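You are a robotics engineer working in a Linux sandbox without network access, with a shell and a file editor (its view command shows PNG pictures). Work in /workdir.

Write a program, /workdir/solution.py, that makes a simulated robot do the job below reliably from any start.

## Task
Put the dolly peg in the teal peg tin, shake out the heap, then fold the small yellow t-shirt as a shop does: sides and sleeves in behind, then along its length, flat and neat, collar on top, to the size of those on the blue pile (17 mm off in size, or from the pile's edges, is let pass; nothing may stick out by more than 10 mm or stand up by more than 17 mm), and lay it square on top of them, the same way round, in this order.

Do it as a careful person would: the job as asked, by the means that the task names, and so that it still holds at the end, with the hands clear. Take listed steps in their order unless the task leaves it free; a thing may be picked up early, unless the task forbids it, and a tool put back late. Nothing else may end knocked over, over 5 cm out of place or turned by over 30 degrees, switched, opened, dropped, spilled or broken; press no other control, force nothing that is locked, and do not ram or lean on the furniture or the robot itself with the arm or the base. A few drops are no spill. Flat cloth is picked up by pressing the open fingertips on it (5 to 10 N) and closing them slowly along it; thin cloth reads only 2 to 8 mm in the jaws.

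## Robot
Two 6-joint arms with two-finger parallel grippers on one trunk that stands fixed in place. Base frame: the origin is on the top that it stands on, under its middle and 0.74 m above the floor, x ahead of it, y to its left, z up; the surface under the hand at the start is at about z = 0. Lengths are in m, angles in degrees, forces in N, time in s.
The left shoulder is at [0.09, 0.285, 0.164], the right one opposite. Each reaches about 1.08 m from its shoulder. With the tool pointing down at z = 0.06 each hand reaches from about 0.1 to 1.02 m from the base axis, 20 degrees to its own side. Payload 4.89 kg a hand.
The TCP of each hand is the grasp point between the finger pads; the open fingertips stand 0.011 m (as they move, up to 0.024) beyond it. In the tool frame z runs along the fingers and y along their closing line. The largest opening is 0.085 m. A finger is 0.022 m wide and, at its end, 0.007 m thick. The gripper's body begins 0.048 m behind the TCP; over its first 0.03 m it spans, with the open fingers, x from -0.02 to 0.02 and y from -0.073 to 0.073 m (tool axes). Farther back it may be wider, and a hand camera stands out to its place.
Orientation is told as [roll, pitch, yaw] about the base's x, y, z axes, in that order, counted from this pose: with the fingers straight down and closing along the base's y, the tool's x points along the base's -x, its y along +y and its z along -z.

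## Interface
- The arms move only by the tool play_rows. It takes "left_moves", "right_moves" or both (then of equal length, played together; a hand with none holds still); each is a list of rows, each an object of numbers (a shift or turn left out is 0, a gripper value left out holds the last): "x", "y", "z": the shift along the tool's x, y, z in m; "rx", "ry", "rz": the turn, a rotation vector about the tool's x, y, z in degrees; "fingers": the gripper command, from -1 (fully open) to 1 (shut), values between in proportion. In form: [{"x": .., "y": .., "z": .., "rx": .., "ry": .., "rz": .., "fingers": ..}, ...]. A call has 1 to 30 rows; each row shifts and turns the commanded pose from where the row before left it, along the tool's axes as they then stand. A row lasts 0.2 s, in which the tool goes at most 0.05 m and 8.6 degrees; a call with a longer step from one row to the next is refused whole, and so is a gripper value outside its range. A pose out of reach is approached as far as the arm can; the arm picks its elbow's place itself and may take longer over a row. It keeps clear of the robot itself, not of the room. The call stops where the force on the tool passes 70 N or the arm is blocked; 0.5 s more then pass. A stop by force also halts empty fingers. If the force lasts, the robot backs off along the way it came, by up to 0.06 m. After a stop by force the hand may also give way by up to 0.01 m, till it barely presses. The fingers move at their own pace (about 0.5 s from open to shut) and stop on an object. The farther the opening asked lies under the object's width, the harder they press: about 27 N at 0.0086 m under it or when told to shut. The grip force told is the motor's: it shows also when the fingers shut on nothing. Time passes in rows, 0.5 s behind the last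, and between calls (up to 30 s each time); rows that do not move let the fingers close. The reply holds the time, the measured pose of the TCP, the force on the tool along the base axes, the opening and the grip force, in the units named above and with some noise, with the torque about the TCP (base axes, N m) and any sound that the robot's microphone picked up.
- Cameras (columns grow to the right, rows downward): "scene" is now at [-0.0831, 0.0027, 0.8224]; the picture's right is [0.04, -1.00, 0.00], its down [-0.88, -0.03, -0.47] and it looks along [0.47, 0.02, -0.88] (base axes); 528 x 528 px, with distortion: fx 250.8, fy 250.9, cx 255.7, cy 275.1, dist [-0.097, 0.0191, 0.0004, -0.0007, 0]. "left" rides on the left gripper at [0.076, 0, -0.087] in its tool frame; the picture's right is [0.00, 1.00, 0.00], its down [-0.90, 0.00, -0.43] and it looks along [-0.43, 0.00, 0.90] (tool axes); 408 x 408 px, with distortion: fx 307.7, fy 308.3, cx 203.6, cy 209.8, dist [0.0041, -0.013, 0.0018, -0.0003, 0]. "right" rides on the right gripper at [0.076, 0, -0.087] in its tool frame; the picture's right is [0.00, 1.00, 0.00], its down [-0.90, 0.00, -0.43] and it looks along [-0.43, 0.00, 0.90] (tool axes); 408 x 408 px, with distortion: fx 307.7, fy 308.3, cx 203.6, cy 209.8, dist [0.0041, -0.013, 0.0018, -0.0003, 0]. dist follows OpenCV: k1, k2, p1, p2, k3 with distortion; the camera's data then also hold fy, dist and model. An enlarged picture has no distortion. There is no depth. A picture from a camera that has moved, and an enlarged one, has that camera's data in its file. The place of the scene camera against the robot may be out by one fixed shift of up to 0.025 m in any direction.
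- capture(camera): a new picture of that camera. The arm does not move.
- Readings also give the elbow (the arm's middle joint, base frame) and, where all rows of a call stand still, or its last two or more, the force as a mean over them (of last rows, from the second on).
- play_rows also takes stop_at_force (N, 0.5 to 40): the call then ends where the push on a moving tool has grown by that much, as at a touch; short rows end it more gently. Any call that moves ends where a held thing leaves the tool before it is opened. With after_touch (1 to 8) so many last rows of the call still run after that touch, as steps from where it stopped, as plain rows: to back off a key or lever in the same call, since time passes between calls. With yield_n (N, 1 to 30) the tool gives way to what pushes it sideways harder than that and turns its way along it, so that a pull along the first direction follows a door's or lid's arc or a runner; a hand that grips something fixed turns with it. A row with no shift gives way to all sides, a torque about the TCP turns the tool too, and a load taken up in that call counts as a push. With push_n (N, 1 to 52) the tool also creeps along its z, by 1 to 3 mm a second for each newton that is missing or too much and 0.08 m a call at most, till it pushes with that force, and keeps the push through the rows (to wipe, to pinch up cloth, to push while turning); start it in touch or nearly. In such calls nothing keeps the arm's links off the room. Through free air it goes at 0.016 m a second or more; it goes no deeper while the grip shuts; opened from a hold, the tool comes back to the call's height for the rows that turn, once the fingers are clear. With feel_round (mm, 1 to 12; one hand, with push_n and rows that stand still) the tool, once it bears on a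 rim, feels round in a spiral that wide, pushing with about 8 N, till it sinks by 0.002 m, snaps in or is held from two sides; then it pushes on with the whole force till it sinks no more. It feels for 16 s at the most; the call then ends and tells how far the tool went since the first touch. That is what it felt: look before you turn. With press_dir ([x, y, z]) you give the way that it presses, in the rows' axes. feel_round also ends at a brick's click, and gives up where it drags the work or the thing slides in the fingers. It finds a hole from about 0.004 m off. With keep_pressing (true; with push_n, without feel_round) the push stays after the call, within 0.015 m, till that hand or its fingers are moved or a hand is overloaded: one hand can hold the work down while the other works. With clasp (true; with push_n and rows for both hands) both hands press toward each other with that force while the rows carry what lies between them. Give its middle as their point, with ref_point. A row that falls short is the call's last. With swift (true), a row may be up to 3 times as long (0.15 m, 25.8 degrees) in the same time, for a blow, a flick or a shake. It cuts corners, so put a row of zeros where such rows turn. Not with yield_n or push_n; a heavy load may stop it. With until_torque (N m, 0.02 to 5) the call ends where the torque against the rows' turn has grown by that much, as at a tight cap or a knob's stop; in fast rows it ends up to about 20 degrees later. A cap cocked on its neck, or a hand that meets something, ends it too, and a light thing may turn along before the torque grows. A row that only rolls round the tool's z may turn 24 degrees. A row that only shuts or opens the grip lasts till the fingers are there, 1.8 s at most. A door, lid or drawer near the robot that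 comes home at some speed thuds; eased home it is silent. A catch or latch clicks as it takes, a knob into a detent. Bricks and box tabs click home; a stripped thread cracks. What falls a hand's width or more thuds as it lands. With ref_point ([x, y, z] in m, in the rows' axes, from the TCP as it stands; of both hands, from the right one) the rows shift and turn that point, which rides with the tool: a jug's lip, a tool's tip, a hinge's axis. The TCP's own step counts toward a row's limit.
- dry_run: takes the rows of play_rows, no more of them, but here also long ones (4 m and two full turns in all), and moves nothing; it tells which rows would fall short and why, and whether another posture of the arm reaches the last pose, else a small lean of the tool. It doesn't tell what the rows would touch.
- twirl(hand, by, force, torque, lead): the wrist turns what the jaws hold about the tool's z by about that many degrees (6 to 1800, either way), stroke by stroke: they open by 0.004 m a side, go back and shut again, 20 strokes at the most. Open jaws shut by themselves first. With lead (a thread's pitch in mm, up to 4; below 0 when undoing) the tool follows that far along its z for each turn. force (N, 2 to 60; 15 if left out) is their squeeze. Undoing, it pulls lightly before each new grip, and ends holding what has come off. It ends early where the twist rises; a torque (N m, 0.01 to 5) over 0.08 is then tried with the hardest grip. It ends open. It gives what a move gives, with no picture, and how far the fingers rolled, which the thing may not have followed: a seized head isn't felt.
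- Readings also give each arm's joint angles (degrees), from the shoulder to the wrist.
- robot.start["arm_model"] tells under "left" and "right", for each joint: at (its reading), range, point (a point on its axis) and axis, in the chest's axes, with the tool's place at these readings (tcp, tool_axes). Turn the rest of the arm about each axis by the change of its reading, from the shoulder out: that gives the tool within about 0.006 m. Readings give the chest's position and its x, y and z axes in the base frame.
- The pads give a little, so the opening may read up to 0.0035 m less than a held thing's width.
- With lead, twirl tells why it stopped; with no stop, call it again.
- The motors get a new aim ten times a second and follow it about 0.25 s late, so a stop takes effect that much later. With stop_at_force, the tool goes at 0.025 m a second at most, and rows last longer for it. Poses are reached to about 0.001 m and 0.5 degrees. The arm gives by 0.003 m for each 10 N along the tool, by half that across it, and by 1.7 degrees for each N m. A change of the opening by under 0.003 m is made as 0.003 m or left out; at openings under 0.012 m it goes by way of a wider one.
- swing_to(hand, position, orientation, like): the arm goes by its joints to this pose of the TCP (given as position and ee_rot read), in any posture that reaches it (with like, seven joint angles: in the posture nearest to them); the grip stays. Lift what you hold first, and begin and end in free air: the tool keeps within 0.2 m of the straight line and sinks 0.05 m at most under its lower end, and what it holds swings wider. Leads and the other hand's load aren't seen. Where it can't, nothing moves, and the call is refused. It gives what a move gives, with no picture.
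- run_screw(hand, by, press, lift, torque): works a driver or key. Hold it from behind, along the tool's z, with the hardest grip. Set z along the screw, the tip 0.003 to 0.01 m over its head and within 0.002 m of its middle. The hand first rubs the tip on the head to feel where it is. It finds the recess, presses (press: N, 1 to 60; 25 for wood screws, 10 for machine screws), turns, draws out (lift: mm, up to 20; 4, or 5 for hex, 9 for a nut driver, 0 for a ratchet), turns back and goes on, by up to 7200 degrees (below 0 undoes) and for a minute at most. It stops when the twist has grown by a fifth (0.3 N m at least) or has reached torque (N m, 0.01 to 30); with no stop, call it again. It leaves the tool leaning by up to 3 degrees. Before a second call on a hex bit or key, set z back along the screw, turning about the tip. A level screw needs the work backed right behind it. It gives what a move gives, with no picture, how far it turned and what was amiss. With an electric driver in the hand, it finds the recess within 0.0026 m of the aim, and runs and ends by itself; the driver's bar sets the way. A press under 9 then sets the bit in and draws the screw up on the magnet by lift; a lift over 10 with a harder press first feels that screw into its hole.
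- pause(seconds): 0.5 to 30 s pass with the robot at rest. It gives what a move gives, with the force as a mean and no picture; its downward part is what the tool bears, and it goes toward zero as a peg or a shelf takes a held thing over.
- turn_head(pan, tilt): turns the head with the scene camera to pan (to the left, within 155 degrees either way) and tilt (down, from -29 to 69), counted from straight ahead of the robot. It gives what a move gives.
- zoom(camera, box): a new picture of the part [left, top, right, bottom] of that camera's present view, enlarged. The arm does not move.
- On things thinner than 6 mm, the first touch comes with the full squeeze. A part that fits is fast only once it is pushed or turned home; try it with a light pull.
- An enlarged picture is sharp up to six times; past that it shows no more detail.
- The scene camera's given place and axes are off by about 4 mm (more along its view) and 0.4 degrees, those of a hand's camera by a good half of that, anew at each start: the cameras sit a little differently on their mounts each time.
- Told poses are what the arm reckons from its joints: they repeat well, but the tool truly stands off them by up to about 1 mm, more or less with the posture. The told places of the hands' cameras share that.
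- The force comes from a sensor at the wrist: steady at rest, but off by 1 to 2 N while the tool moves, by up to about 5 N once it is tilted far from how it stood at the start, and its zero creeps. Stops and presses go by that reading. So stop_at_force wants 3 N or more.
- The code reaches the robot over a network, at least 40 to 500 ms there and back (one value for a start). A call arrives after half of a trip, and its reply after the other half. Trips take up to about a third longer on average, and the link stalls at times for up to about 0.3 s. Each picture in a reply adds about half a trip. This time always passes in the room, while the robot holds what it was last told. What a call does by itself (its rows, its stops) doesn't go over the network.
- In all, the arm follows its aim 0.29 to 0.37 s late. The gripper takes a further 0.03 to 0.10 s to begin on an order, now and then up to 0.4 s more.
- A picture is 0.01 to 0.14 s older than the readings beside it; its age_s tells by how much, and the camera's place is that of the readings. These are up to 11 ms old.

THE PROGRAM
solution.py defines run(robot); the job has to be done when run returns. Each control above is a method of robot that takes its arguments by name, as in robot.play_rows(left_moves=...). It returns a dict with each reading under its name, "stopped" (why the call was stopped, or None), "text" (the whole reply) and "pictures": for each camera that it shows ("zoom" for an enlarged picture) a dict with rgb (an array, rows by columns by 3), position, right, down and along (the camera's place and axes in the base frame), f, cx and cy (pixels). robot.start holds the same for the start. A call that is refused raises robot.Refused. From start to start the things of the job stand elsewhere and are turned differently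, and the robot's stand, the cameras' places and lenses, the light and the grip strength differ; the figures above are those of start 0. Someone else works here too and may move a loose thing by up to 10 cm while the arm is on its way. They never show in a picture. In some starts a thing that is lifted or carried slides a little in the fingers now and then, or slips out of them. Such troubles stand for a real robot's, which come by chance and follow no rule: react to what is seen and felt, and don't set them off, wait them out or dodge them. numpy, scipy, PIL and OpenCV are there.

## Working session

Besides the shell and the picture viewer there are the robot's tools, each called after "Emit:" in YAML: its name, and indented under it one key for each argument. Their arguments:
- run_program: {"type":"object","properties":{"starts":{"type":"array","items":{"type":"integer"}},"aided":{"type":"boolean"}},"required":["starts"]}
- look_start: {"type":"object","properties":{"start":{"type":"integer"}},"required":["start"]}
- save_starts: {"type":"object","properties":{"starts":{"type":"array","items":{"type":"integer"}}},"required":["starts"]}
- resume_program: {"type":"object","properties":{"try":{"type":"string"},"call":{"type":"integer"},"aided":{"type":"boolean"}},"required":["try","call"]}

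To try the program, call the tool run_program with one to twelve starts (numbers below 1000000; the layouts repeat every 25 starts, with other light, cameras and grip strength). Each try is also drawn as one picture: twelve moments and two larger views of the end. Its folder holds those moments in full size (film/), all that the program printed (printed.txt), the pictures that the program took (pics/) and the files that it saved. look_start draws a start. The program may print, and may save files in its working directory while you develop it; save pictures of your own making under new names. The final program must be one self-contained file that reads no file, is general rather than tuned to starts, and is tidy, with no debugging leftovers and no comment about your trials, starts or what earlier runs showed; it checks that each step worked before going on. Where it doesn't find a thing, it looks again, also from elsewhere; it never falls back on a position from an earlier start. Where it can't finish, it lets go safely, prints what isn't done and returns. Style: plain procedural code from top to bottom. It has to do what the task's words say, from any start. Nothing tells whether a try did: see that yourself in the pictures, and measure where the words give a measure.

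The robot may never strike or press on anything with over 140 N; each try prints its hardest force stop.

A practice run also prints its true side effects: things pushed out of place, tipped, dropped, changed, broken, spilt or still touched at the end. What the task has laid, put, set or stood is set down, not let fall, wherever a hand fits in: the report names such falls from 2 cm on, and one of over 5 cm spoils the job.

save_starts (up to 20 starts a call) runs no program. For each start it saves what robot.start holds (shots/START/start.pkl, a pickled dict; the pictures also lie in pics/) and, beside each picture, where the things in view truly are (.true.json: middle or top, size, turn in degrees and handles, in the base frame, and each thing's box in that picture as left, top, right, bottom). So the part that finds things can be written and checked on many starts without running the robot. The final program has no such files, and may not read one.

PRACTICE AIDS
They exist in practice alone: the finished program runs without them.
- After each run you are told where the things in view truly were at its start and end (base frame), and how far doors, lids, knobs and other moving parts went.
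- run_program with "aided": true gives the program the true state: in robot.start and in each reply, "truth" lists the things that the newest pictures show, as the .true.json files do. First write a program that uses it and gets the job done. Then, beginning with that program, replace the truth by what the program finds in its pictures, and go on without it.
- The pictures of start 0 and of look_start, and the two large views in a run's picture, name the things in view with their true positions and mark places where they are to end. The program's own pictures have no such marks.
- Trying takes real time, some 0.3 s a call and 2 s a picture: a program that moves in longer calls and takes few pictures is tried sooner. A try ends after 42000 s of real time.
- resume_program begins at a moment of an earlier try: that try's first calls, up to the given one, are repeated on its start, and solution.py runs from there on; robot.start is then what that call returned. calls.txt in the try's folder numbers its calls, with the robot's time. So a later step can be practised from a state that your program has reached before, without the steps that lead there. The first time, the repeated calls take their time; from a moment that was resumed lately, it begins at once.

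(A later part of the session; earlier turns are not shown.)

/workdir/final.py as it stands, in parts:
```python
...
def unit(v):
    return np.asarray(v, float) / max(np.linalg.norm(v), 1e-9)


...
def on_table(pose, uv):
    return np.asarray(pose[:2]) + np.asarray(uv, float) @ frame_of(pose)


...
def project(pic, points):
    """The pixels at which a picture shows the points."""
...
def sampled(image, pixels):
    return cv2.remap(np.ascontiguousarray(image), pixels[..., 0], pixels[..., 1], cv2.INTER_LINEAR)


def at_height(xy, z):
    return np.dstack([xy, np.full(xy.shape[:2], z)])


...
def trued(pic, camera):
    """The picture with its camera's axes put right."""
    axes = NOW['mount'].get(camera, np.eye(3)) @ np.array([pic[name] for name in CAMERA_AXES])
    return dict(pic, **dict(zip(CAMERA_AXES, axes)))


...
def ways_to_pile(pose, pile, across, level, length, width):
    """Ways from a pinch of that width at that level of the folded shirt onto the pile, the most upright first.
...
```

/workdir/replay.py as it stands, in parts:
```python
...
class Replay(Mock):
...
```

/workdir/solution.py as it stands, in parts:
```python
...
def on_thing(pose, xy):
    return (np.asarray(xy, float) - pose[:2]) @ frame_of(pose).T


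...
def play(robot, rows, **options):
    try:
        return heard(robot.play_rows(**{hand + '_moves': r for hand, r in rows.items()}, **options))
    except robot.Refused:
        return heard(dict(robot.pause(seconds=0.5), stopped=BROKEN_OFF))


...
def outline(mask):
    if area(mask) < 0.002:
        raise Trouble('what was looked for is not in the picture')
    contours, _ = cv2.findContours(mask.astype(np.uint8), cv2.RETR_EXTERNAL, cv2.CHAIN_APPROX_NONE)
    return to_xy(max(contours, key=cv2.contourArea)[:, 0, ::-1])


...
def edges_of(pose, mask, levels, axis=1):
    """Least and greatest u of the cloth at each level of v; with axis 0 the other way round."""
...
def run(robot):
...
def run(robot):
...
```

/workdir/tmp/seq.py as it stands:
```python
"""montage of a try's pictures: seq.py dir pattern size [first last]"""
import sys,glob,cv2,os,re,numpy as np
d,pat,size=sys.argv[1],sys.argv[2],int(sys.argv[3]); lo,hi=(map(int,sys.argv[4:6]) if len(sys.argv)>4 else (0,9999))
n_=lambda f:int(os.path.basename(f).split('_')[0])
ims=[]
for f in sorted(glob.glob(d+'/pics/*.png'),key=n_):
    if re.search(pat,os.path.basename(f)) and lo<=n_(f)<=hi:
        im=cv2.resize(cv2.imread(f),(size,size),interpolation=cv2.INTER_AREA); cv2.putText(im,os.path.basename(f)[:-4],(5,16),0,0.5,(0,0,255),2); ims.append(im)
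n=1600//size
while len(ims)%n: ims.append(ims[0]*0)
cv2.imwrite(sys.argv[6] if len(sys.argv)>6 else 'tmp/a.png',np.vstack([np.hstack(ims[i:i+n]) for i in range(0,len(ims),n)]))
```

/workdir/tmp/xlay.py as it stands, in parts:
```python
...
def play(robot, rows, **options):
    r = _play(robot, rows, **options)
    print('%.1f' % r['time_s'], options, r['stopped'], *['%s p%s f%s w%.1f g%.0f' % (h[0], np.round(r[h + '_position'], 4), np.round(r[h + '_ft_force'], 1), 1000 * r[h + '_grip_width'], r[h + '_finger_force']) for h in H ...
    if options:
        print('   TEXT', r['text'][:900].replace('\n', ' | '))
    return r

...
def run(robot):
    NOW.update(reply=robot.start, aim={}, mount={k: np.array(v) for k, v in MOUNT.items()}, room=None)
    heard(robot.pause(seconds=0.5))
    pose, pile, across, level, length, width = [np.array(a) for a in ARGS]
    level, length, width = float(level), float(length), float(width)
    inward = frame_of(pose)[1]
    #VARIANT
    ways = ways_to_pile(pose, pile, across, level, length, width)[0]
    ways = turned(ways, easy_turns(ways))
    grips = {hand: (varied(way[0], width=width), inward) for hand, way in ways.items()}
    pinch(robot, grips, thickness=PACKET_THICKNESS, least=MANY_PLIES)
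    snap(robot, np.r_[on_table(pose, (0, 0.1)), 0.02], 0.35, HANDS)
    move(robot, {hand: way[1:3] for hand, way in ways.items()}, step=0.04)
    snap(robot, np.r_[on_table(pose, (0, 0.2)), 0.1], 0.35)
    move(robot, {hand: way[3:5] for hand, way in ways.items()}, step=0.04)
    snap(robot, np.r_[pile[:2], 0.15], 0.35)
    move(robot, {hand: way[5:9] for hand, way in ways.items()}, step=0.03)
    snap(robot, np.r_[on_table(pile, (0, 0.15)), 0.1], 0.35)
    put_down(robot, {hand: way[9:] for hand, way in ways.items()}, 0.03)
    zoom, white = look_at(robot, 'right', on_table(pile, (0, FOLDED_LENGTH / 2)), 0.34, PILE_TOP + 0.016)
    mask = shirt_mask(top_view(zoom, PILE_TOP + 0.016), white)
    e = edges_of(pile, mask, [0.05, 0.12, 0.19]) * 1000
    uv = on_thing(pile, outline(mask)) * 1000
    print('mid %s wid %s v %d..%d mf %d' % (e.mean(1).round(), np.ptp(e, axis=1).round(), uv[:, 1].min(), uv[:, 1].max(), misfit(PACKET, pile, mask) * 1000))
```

```bash
cd /workdir && ls runs/048_start107/pics && python3 tmp/seq.py runs/048_start107 'zoom|left|right' 420
```

```text
166_zoom.json
166_zoom.png
172_scene.json
172_scene.png
173_zoom.json
173_zoom.png
174_left.json
174_left.png
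175_right.json
175_right.png
177_zoom.json
177_zoom.png
179_zoom.json
179_zoom.png
181_zoom.json
181_zoom.png
186_right.json
186_right.png
187_zoom.json
187_zoom.png
```

View /workdir/tmp/a.png

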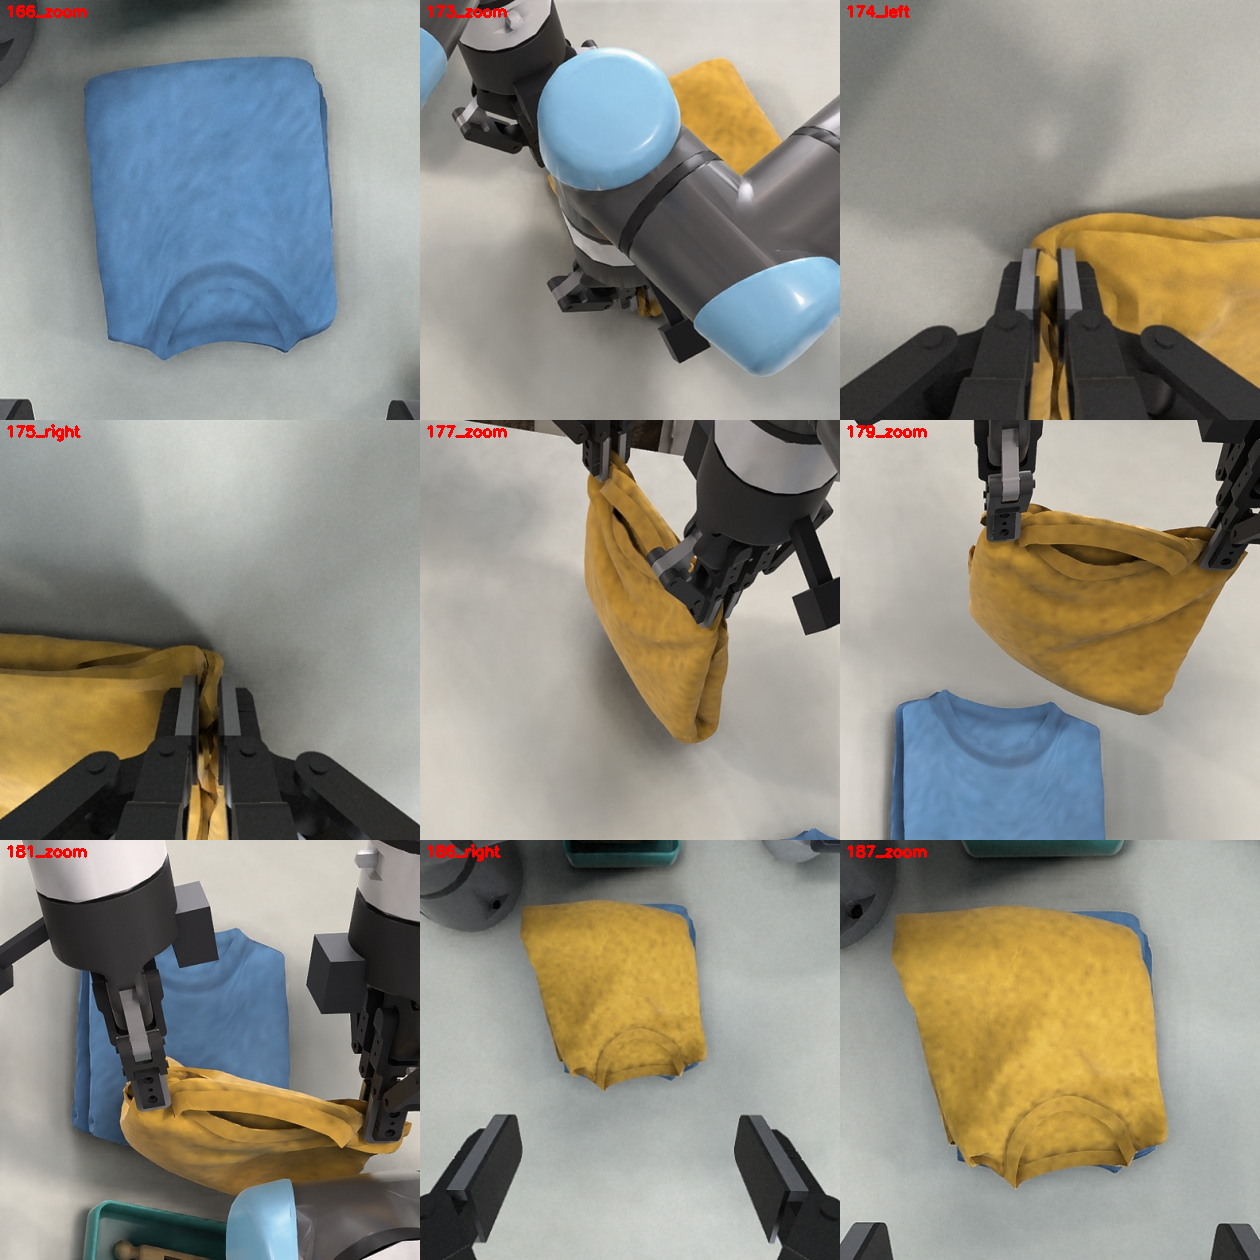

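```bash
cd /workdir && python3 - <<'EOF'
import cv2,numpy as np
fs=['runs/047_start107/pics/146_zoom.png','runs/047_start107/pics/157_zoom.png','runs/048_start107/pics/174_left.png','runs/048_start107/pics/175_right.png','runs/048_start107/pics/177_zoom.png','runs/048_start107/pics/179_zoom.png']
ims=[cv2.resize(cv2.imread(f),(620,620),interpolation=cv2.INTER_CUBIC) for f in fs]
cv2.imwrite('tmp/a.png',np.vstack([np.hstack(ims[:3]),np.hstack(ims[3:])]))
EOF
```

```text
(no output)
```

View /workdir/tmp/a.png

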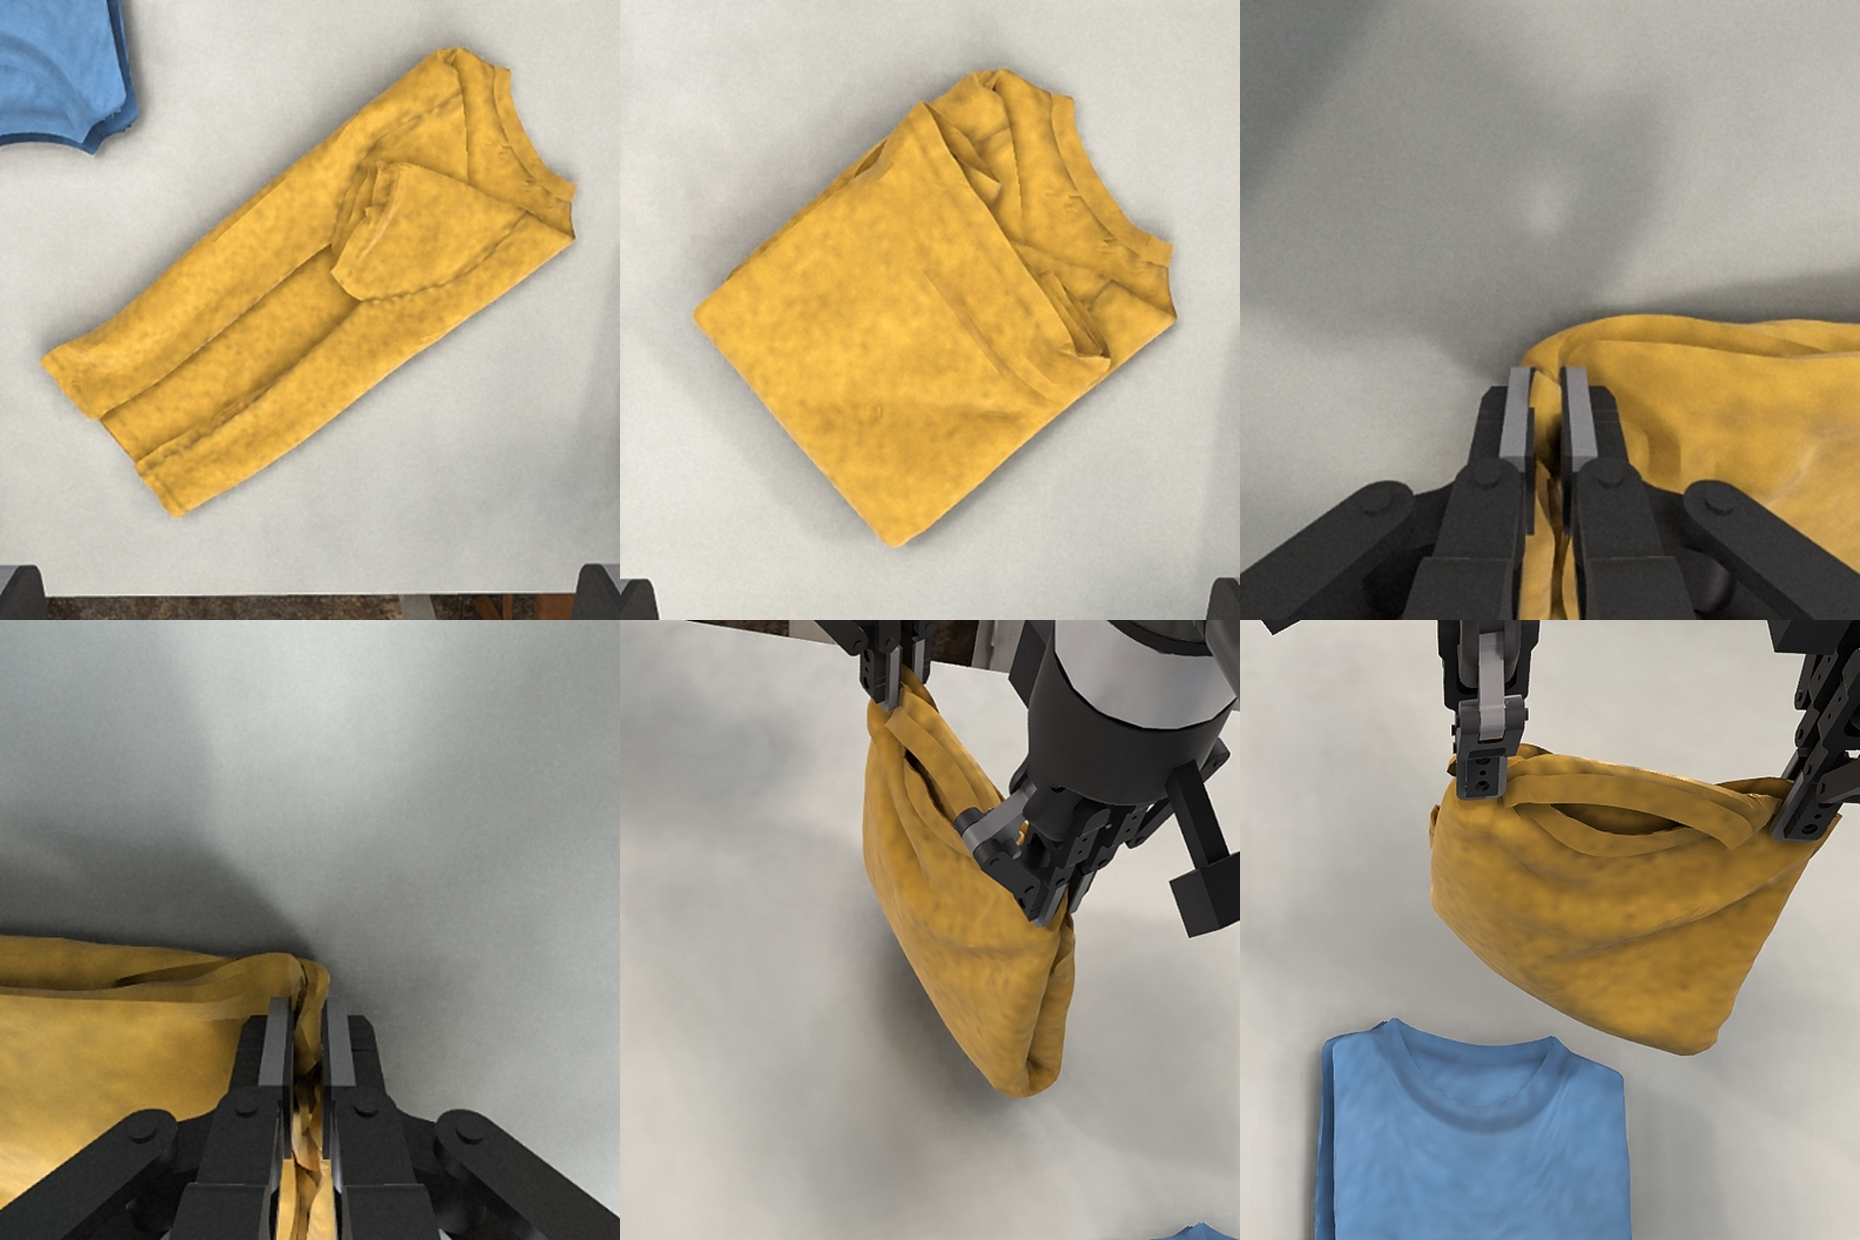

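```bash
cd /workdir && cat > tmp/ov.py <<'EOF'
import sys,json,cv2,numpy as np,importlib.util
sp=importlib.util.spec_from_file_location('S','final.py'); S=importlib.util.module_from_spec(sp); sp.loader.exec_module(S)
def load(f):
    j=json.load(open(f[:-4]+'.json')); j['rgb']=cv2.imread(f)[...,::-1].copy(); return j
d=sys.argv[1]
pose,pile,across,level,length,width=[np.array(a) for a in [[0.3150198072613209, 0.18696151371072672, 129.77508900322383], [0.33541535513383314, -0.20102917551399135, 3.759163628121115], [-0.07211309966410646, 0.07062802223831527], 0.06933717849524595, 0.23340109324284147, 0.06827334989869663]]
ways=S.ways_to_pile(pose,pile,across,float(level),float(length),float(width))[0]
ims=[]
for f,k in zip(sys.argv[2:],(2,4,8)):
    p=load(d+'/pics/'+f+'_zoom.png'); im=cv2.resize(p['rgb'][...,::-1],None,fx=620/len(p['rgb']),fy=620/len(p['rgb']),interpolation=cv2.INTER_CUBIC); sc=620/len(p['rgb'])
    l,r=ways['left'][k][:3],ways['right'][k][:3]; u=S.unit(l-r); m=(l+r)/2
    pts=[m+u*0.093,m-u*0.093,m-u*0.093-[0,0,0.17],m+u*0.093-[0,0,0.17]]
    cv2.polylines(im,[(S.project(p,np.array(pts))*sc).astype(np.int32)],True,(0,0,255),1)
    for q in (l,r): cv2.circle(im,tuple((S.project(p,q)*sc).astype(int).tolist()),4,(255,0,0),-1)
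    ims.append(im)
p=load('runs/047_start107/pics/157_zoom.png')
uv=np.stack(np.mgrid[-124:124:0.4,-4:244:0.4],-1).transpose(1,0,2)/1000
im=S.sampled(p['rgb'],S.project(S.trued(p,'x') if 0 else p,S.at_height(S.on_table(pose,uv),0.014)))[...,::-1].copy()
for v in (float(level),float(level-width)): cv2.line(im,(0,int((v*1000+4)/0.4)),(620,int((v*1000+4)/0.4)),(0,0,255),1)
for u in across: cv2.line(im,(int((u*1000+124)/0.4),0),(int((u*1000+124)/0.4),200),(255,0,0),1)
ims.append(im[:620,:620])
cv2.imwrite('tmp/a.png',np.vstack([np.hstack(ims[:2]),np.hstack(ims[2:])]))
EOF
python3 tmp/ov.py runs/048_start107 177 179 181
```

```text
(no output)
```

View /workdir/tmp/a.png

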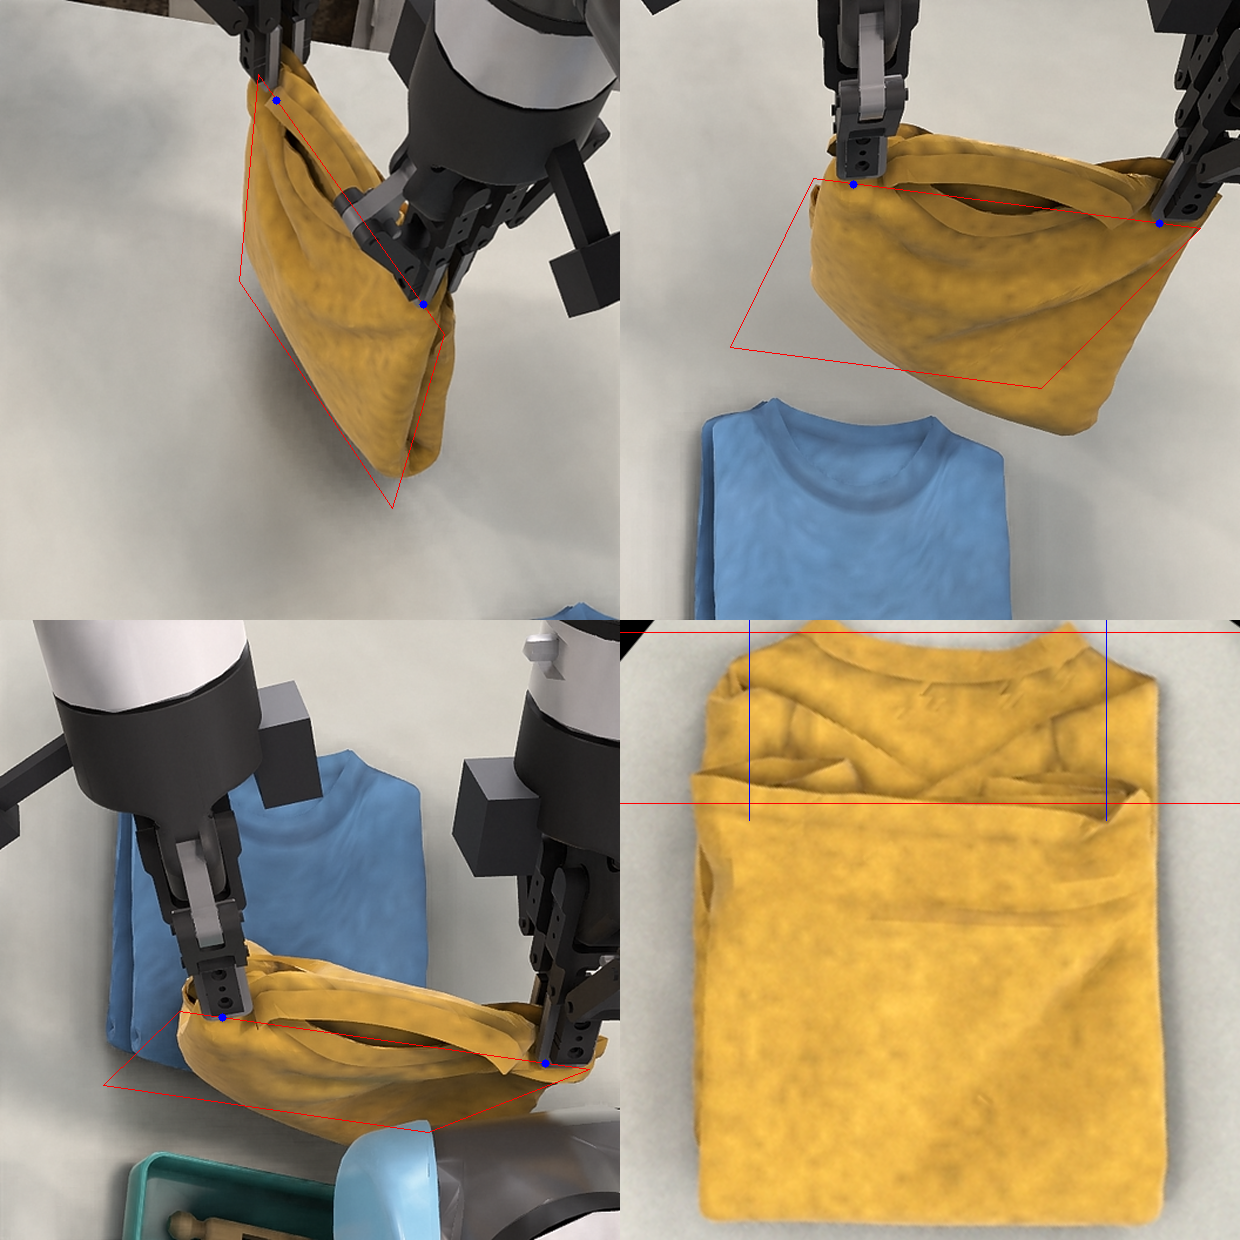

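```bash
cd /workdir && sed 's/    #VARIANT/    level, width = level + 0.012, width + 0.012/' tmp/xlay.py | grep -v "print('   TEXT'" | sed 's/    if options:$/    pass/' > tmp/x2.py && cat final.py tmp/x2.py > solution.py && python3 -c "import ast;ast.parse(open('/workdir/solution.py').read())"
```

```text
(no output)
```

Emit:
resume_program:
  try: "047_start107"
  call: 133
  aided: true

```text
start 107: the program ran to its end; ended at 411 s after 19 calls; force stops 0; side effects: none; picture: runs/049_start107/film.png
truly, at the start (base frame, m): dolly peg middle [0.014, -0.091, 0.008], turned -9.0 degrees; tin top [0.021, -0.218, 0.004], turned -89.0 degrees; small yellow t-shirt middle [0.155, 0.191, 0.033], its own corners (two of the hem, then the upper outer ends) [[0.223, 0.191, 0.001], [0.164, 0.189, 0.001], [0.121, 0.29, 0.001], [0.21, 0.113, 0.001]], the middle of its top edge [0.066, 0.197, 0.008], 19% lying open; ironing basket middle [0.51, 0.43, 0.023], turned -4.0 degrees; folded blue t-shirt middle [0.222, -0.212, 0.031], turned -86.0 degrees; folded blue t-shirt middle [0.234, -0.205, 0.01], turned -88.0 degrees
truly, at the end (base frame, m): dolly peg middle [0.023, -0.224, 0.012], turned 90.0 degrees; tin top [0.021, -0.218, 0.004], turned -89.0 degrees; small yellow t-shirt middle [0.213, -0.206, 0.054], its own corners (two of the hem, then the upper outer ends) [[0.291, -0.166, 0.05], [0.305, -0.231, 0.045], [0.247, -0.157, 0.057], [0.26, -0.243, 0.051]], the middle of its top edge [0.328, -0.191, 0.044], 27% lying open; ironing basket middle [0.51, 0.43, 0.023], turned -4.0 degrees; folded blue t-shirt middle [0.222, -0.212, 0.031], turned -86.0 degrees; folded blue t-shirt middle [0.234, -0.205, 0.01], turned -88.0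 degrees; teal peg tin middle [0.021, -0.218, 0.02], turned -89.0 degrees
383.0 {} None l p[0.3967 0.2051 0.0339] f[-0.1  0.2  0.9] w80.7 g0 r p[0.2816 0.1074 0.0338] f[0.  0.2 0. ] w80.3 g0
387.7 {'push_n': 7} None l p[0.4245 0.1714 0.0304] f[ 0.6 -0.6  9.2] w9.0 g37 r p[0.3094 0.0772 0.031 ] f[ 2.8 -0.5  9.1] w8.6 g37
388.7 {} None l p[0.4216 0.1752 0.0335] f[-0.3 -1.7  2.5] w8.6 g37 r p[0.3061 0.0779 0.0331] f[2.8 0.9 3.3] w8.6 g36
392.6 {} None l p[0.5086 0.071  0.2133] f[-1.5 -1.4 -0.8] w8.6 g37 r p[ 0.3912 -0.0264  0.2122] f[ 1.1  1.4 -1.4] w8.2 g35
395.7 {} None l p[ 0.3324 -0.1184  0.2852] f[ 0.5 -1.9 -0.6] w8.6 g37 r p[ 0.3435 -0.2699  0.2847] f[ 0.3  3.  -0.1] w8.2 g35
399.5 {} None l p[ 0.0915 -0.1284  0.2301] f[ 0.8 -3.8 -0.1] w8.2 g37 r p[ 0.1023 -0.2798  0.2296] f[0.5 3.7 1.6] w8.2 g35
402.9 {} None l p[ 0.2777 -0.1295  0.0828] f[ 1.  -1.9  0.7] w8.2 g37 r p[ 0.2874 -0.2797  0.0824] f[0.  1.8 1.5] w8.2 g35
406.0 {} None l p[ 0.3612 -0.1191  0.1344] f[ 0.3 -0.8 -0.2] w24.2 g0 r p[ 0.3711 -0.2784  0.1352] f[ 0.7  0.7 -0.4] w24.2 g0
409.9 {} None l p[0.4213 0.4795 0.2723] f[-0.4 -0.1  0. ] w85.0 g0 r p[ 0.2716 -0.2085  0.3353] f[ 0.8  0.5 -0.5] w85.0 g0
mid [-3. -4. -3.] wid [184. 179. 182.] v -1..224 mf 22
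```

```bash
cd /workdir && python3 tmp/seq.py runs/049_start107 'zoom|left|right' 420; sed -n 1,60p runs/039_start26/printed.txt | cut -c1-220 | tail -25
```

```text
Done. The peg is in its tin and the shirt on the pile: it is -3 mm off in width and -15 mm in length, its edges lie -8 to +3 mm outside the pile's and it stands up by 7 mm.
```

View /workdir/tmp/a.png

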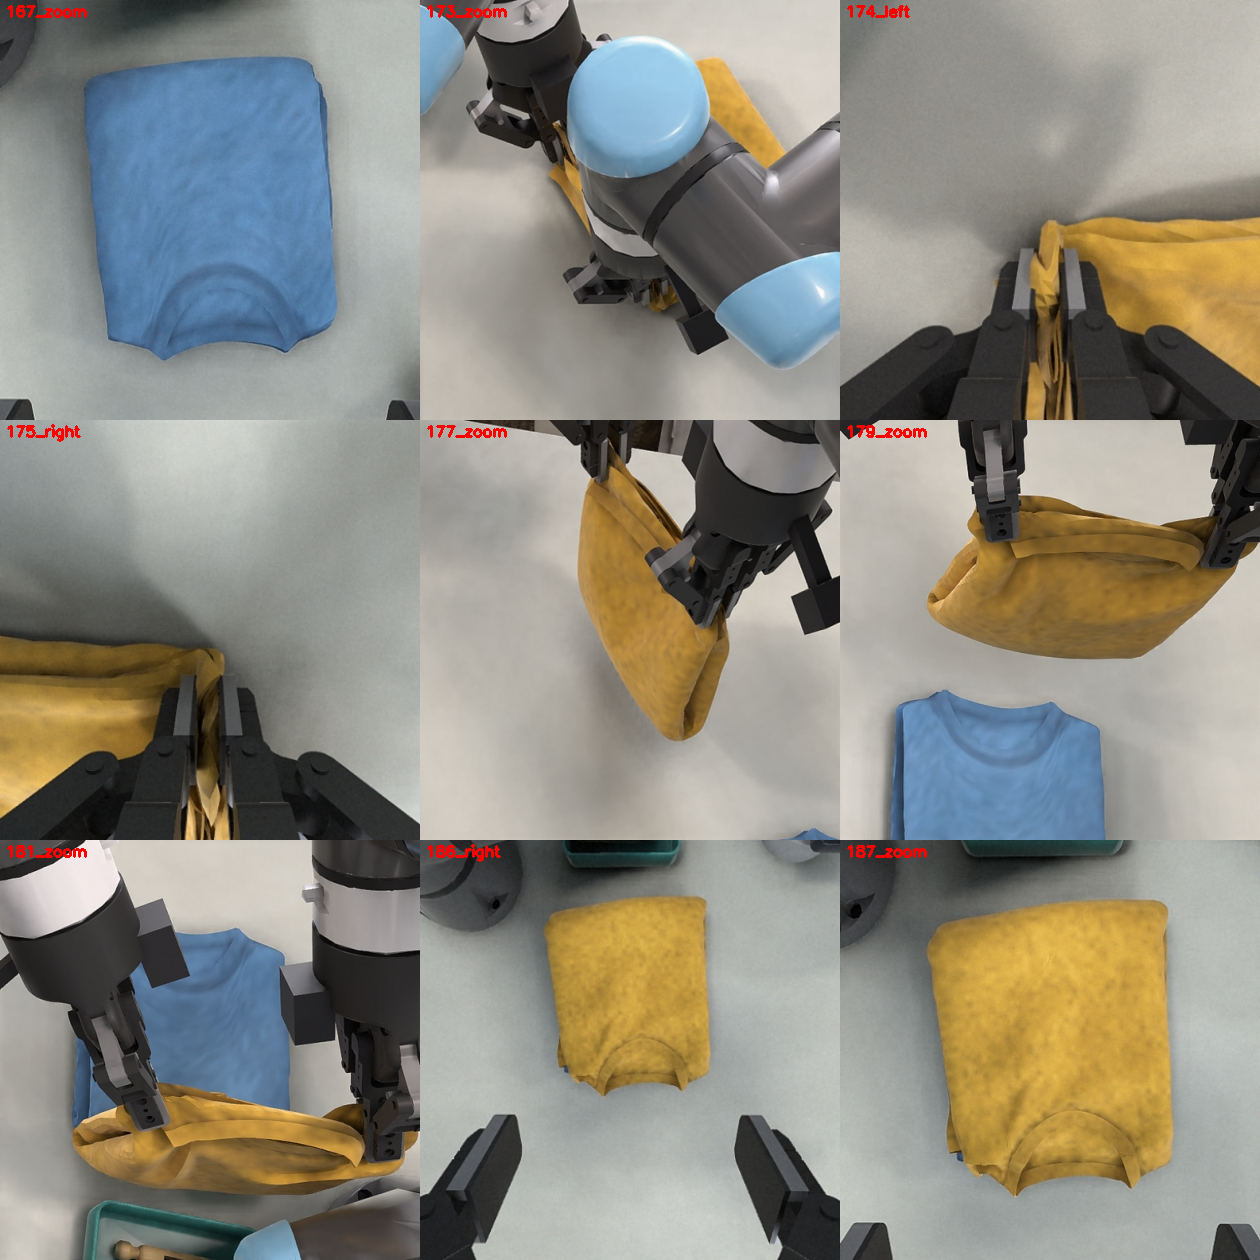

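```bash
cd /workdir && cat replay.py | head -70; cat tmp/lays2.py | head -60; ls runs | awk -F_ '{print $1}' | uniq -c | tail -18 | tr '\n' ' '
```

```text
"""Feeds the pictures of a try to a program, with the mock's kinematics."""
import sys,os,glob,importlib; sys.path.insert(0,'/workdir'); sys.path.insert(0,'/workdir/tmp'); os.chdir('/workdir')
from mock import *
from vis import load
class Out(Exception): pass
class Replay(Mock):
    def __init__(s,d):
        Mock.__init__(s,0,None)
        s.q=[(f,load(f)) for f in sorted(glob.glob(d+'/pics/*.png'),key=lambda f:int(os.path.basename(f).split('_')[0]))[3:]]
        s.q=[(f,p) for f,p in s.q if p['position'][2]<0.75]
    def reply(s,**kw):
        r=Mock.reply(s,**kw)
        for h in s.p: r[h+'_grip_width']=max(s.w[h],0.0051)
        return r
    def nxt(s,c):
        if not s.q or c not in s.q[0][0].split('/')[-1]: raise Out(c+' '+str(s.q and s.q[0][0]))
        s.file,p=s.q.pop(0); return s.reply(pictures={c:p})
    def capture(s,camera): return s.nxt(camera)
    def zoom(s,camera,box): return s.nxt('zoom')
import sys; sys.path.insert(0,'/workdir')
from replay import *
import re
d=sys.argv[1]
import importlib.util
sp=importlib.util.spec_from_file_location('S',d+'/solution.py'); S=importlib.util.module_from_spec(sp); sp.loader.exec_module(S)
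calls=[l.split() for l in open(d+'/calls.txt')]
names=[c[3] for c in calls]
pic_calls=[i for i,n in enumerate(names) if n in ('capture','zoom')]
M=Replay(d); total=len(M.q); assert total==len(pic_calls),(total,len(pic_calls))
first=[i for i,(f,p) in enumerate(M.q) if 'left' in f][0]; M.q=M.q[first:]
S.put_peg_away=lambda r:None
state={'last':None,'k':0}
def dry(**kw):
    i=pic_calls[total-len(M.q)-1]
    if state['last']!=i: state.update(last=i,k=0)
    idx=[j for j in range(i+1,pic_calls[total-len(M.q)] if M.q else len(names)) if names[j]=='dry_run']
    j=idx[min(state['k'],len(idx)-1)]; state['k']+=1
    return dict(text='every row is in reach' if names[j+1]!='dry_run' else 'no')
M.dry_run=dry
def now(): return float(calls[pic_calls[total-len(M.q)-1]][1])
out=[]
def hook(name,f):
    g=getattr(S,name)
    def h(*a,**k):
        r=g(*a,**k); f(r,a,k); return r
    setattr(S,name,h)
for n in ('shake_out','spread','lay_open','fold_first_side','pat'): hook(n,lambda r,a,k,n=n: out.append('%s@%d%s'%(n[:5],now(),'(%+d)'%a[3] if n=='fold_first_side' else '')))
def ex(r,a,k):
    if a[1] is S.PACKET or a[1] is S.STRIP: out.append('mf%d'%(1000*S.misfit(a[1],*r)))
hook('examine',ex)
L={}
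hook('ways_to_pile',lambda r,a,k:L.update(a=a))
g=S.put_down
def pd(robot,ways,step):
    if len(ways['left'])==14:
        pose,pile,across,level,length,width=L['a']; F=S.frame_of(pile)
        l,r=ways['left'][3],ways['right'][3]
        ul,ur=l[4:6]@F[0],r[4:6]@F[0]
        back=S.on_thing(pile,r[:2])[1]-S.on_thing(pile,ways['right'][8][:2])[1]
        out.append('\n   LAY pile %s len %d w %d heel~%.0f splay~%.0f most %d turns %d/%d dry %d'%(np.round(pile,3),length*1000,width*1000,(ul+ur)/2,(ul-ur)/2,back*1000,S.wrapped(l[3]-pile[2]-90),S.wrapped(r[3]-pile[2]-90),state['k']))
    g(robot,ways,step)
S.put_down=pd
gm=S.misfit
def mf(shape,pose,mask):
    if sys._getframe(1).f_code.co_name=='inspect_pile':
        e=S.edges_of(pose,mask,[0.05,0.12,0.19])*1000; uv=S.on_thing(pose,S.outline(mask))*1000
        out.append('\n      mid %s wid %s v %d..%d mf %d'%(e.mean(1).round(),np.ptp(e,axis=1).round(),uv[:,1].min(),uv[:,1].max(),gm(shape,pose,mask)*1000))
    return gm(shape,pose,mask)
S.misfit=mf
hook('bulges',lambda r,a,k:out.append('up %d'%(r[0]*1000)))

Z={}; IM=[]
def la(r,a,k): Z['z']=r[0]; Z.setdefault(a[1],[]).append(r)
hook('look_at',la)
def rect(pic,pose,z,flip=False):
    uv=np.stack(np.mgrid[-125:125,-25:265],-1)/1000
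    im=S.sampled(pic['rgb'],S.project(pic,S.at_height(S.on_table(pose,uv),z))).transpose(1,0,2)[...,::-1].copy()
    return im
def wp(r,a,k):
      1 032       1 033       1 034       8 035      12 036       3 037       1 038      12 039       1 040       1 041      12 042       8 043       1 044       1 045       1 046      12 047       1 048       1 049 
```

```bash
cd /workdir && cat > tmp/hems.py <<'EOF'
"""collects, for each lay of a try, the packet's zoom, pose, args and the outcome"""
import sys; sys.path.insert(0,'/workdir')
from replay import *
import importlib.util,pickle
d=sys.argv[1]
sp=importlib.util.spec_from_file_location('S',d+'/solution.py'); S=importlib.util.module_from_spec(sp); sp.loader.exec_module(S)
calls=[l.split() for l in open(d+'/calls.txt')]
names=[c[3] for c in calls]
pic_calls=[i for i,n in enumerate(names) if n in ('capture','zoom')]
M=Replay(d); total=len(M.q); assert total==len(pic_calls),(total,len(pic_calls))
first=[i for i,(f,p) in enumerate(M.q) if 'left' in f][0]; M.q=M.q[first:]
S.put_peg_away=lambda r:None
state={'last':None,'k':0}
def dry(**kw):
    i=pic_calls[total-len(M.q)-1]
    if state['last']!=i: state.update(last=i,k=0)
    idx=[j for j in range(i+1,pic_calls[total-len(M.q)] if M.q else len(names)) if names[j]=='dry_run']
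    j=idx[min(state['k'],len(idx)-1)]; state['k']+=1
    return dict(text='every row is in reach' if names[j+1]!='dry_run' else 'no')
M.dry_run=dry
def hook(name,f):
    g=getattr(S,name)
    def h(*a,**k):
        r=g(*a,**k); f(r,a,k); return r
    setattr(S,name,h)
Z={}; L=[]
hook('look_at',lambda r,a,k:Z.update({a[1]:r[0]}))
hook('fold_first_side',lambda r,a,k:Z.update(side=a[3]))
def ex(r,a,k):
    if a[1] is S.PACKET: Z['mask']=r[1]
    if a[1] is S.STRIP: Z['strip']=(Z['left'],r[0],r[1])
hook('examine',ex)
def wp(r,a,k):
    i=pic_calls[total-len(M.q)-1]; j=[j for j in range(i,len(names)) if names[j]=='play_rows'][0]
    n=pic_calls[total-len(M.q)]-j
    L.append(dict(name=d[5:8]+'_'+d[14:]+'abc'[len(L)],pic=Z['left'],mask=Z['mask'],strip=Z['strip'],side=Z['side'],args=a,dur=float(calls[j+1][1])-float(calls[j][1]),n=n))
hook('ways_to_pile',wp)
gm=S.misfit
def mf(shape,pose,mask):
    if sys._getframe(1).f_code.co_name=='inspect_pile' and L and 'mid' not in L[-1]:
        e=S.edges_of(pose,mask,[0.05,0.12,0.19])*1000; uv=S.on_thing(pose,S.outline(mask))*1000
        L[-1].update(mid=e.mean(1),wid=np.ptp(e,axis=1),v=(uv[:,1].min(),uv[:,1].max()),mf=gm(shape,pose,mask)*1000,end=Z['right'])
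    return gm(shape,pose,mask)
S.misfit=mf
S.TIME_FOR_TRIES=9999; S.print=lambda *a:None
try: S.run(M)
except Exception as e: print(d,'OUT',repr(e)[:100])
pickle.dump(L,open('tmp/hem_%s.pkl'%d[5:],'wb')); print(d,len(L))
EOF
ls -d runs/047_* runs/039_* | xargs -P2 -n1 sh -c 'python3 tmp/hems.py $0 2>&1 | grep -v REACH | tail -2'
```

```text
                                        ^^^^^^^^^^^^^^^^^^^^^
AssertionError: (19, 26)
                                        ^^^^^^^^^^^^^^^^^^^^^
AssertionError: (33, 39)
                                        ^^^^^^^^^^^^^^^^^^^^^
AssertionError: (31, 38)
                                        ^^^^^^^^^^^^^^^^^^^^^
AssertionError: (37, 45)
                                        ^^^^^^^^^^^^^^^^^^^^^
AssertionError: (46, 53)
                                        ^^^^^^^^^^^^^^^^^^^^^
AssertionError: (37, 45)
                                        ^^^^^^^^^^^^^^^^^^^^^
AssertionError: (35, 43)
                                        ^^^^^^^^^^^^^^^^^^^^^
AssertionError: (37, 45)
                                        ^^^^^^^^^^^^^^^^^^^^^
AssertionError: (35, 42)
                                        ^^^^^^^^^^^^^^^^^^^^^
AssertionError: (37, 45)
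                                        ^^^^^^^^^^^^^^^^^^^^^
AssertionError: (33, 41)
                                        ^^^^^^^^^^^^^^^^^^^^^
AssertionError: (33, 39)
runs/047_start100 1
runs/047_start101 1
runs/047_start103 1
runs/047_start102 1
runs/047_start104 1
runs/047_start105 2
runs/047_start106 2
runs/047_start108 1
runs/047_start107 2
runs/047_start109 1
runs/047_start110 1
runs/047_start111 1
```

```bash
cd /workdir && cat > tmp/hemm.py <<'EOF'
import sys,glob,pickle,cv2,numpy as np,importlib.util
sp=importlib.util.spec_from_file_location('S','final.py'); S=importlib.util.module_from_spec(sp); sp.loader.exec_module(S)
L=[l for f in sorted(glob.glob('tmp/hem_%s*.pkl'%sys.argv[1])) for l in pickle.load(open(f,'rb'))]
ims=[]
for l in L:
    pose,pile,across,level,length,width=l['args']; p=l['pic']
    uv=np.stack(np.mgrid[-120:120:0.4,-10:110:0.4],-1).transpose(1,0,2)/1000
    im=S.sampled(p['rgb'],S.project(p,S.at_height(S.on_table(pose,uv),0.018)))[...,::-1].copy()
    for u in across:
        for v in (level,level-width): cv2.line(im,(int((u*1000+109)/0.4),int((v*1000+10)/0.4)),(int((u*1000+131)/0.4),int((v*1000+10)/0.4)),(0,0,255),1)
    cv2.putText(im,'%s s%+d len%d w%d %.1fs'%(l['name'][9:],l['side'],length*1000,width*1000,l['dur']),(60,270),0,0.6,(0,0,0),2)
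    cv2.putText(im,'mid%s v%d..%d mf%d'%(l['mid'].round().astype(int),*l['v'],l['mf']),(60,292),0,0.6,(120,0,0),2)
    ims.append(im)
while len(ims)%3: ims.append(ims[0]*0)
cv2.imwrite('tmp/a.png',np.vstack([np.hstack(ims[k:k+3]) for k in range(0,len(ims),3)]))
EOF
python3 tmp/hemm.py 047
```

```text
(no output)
```

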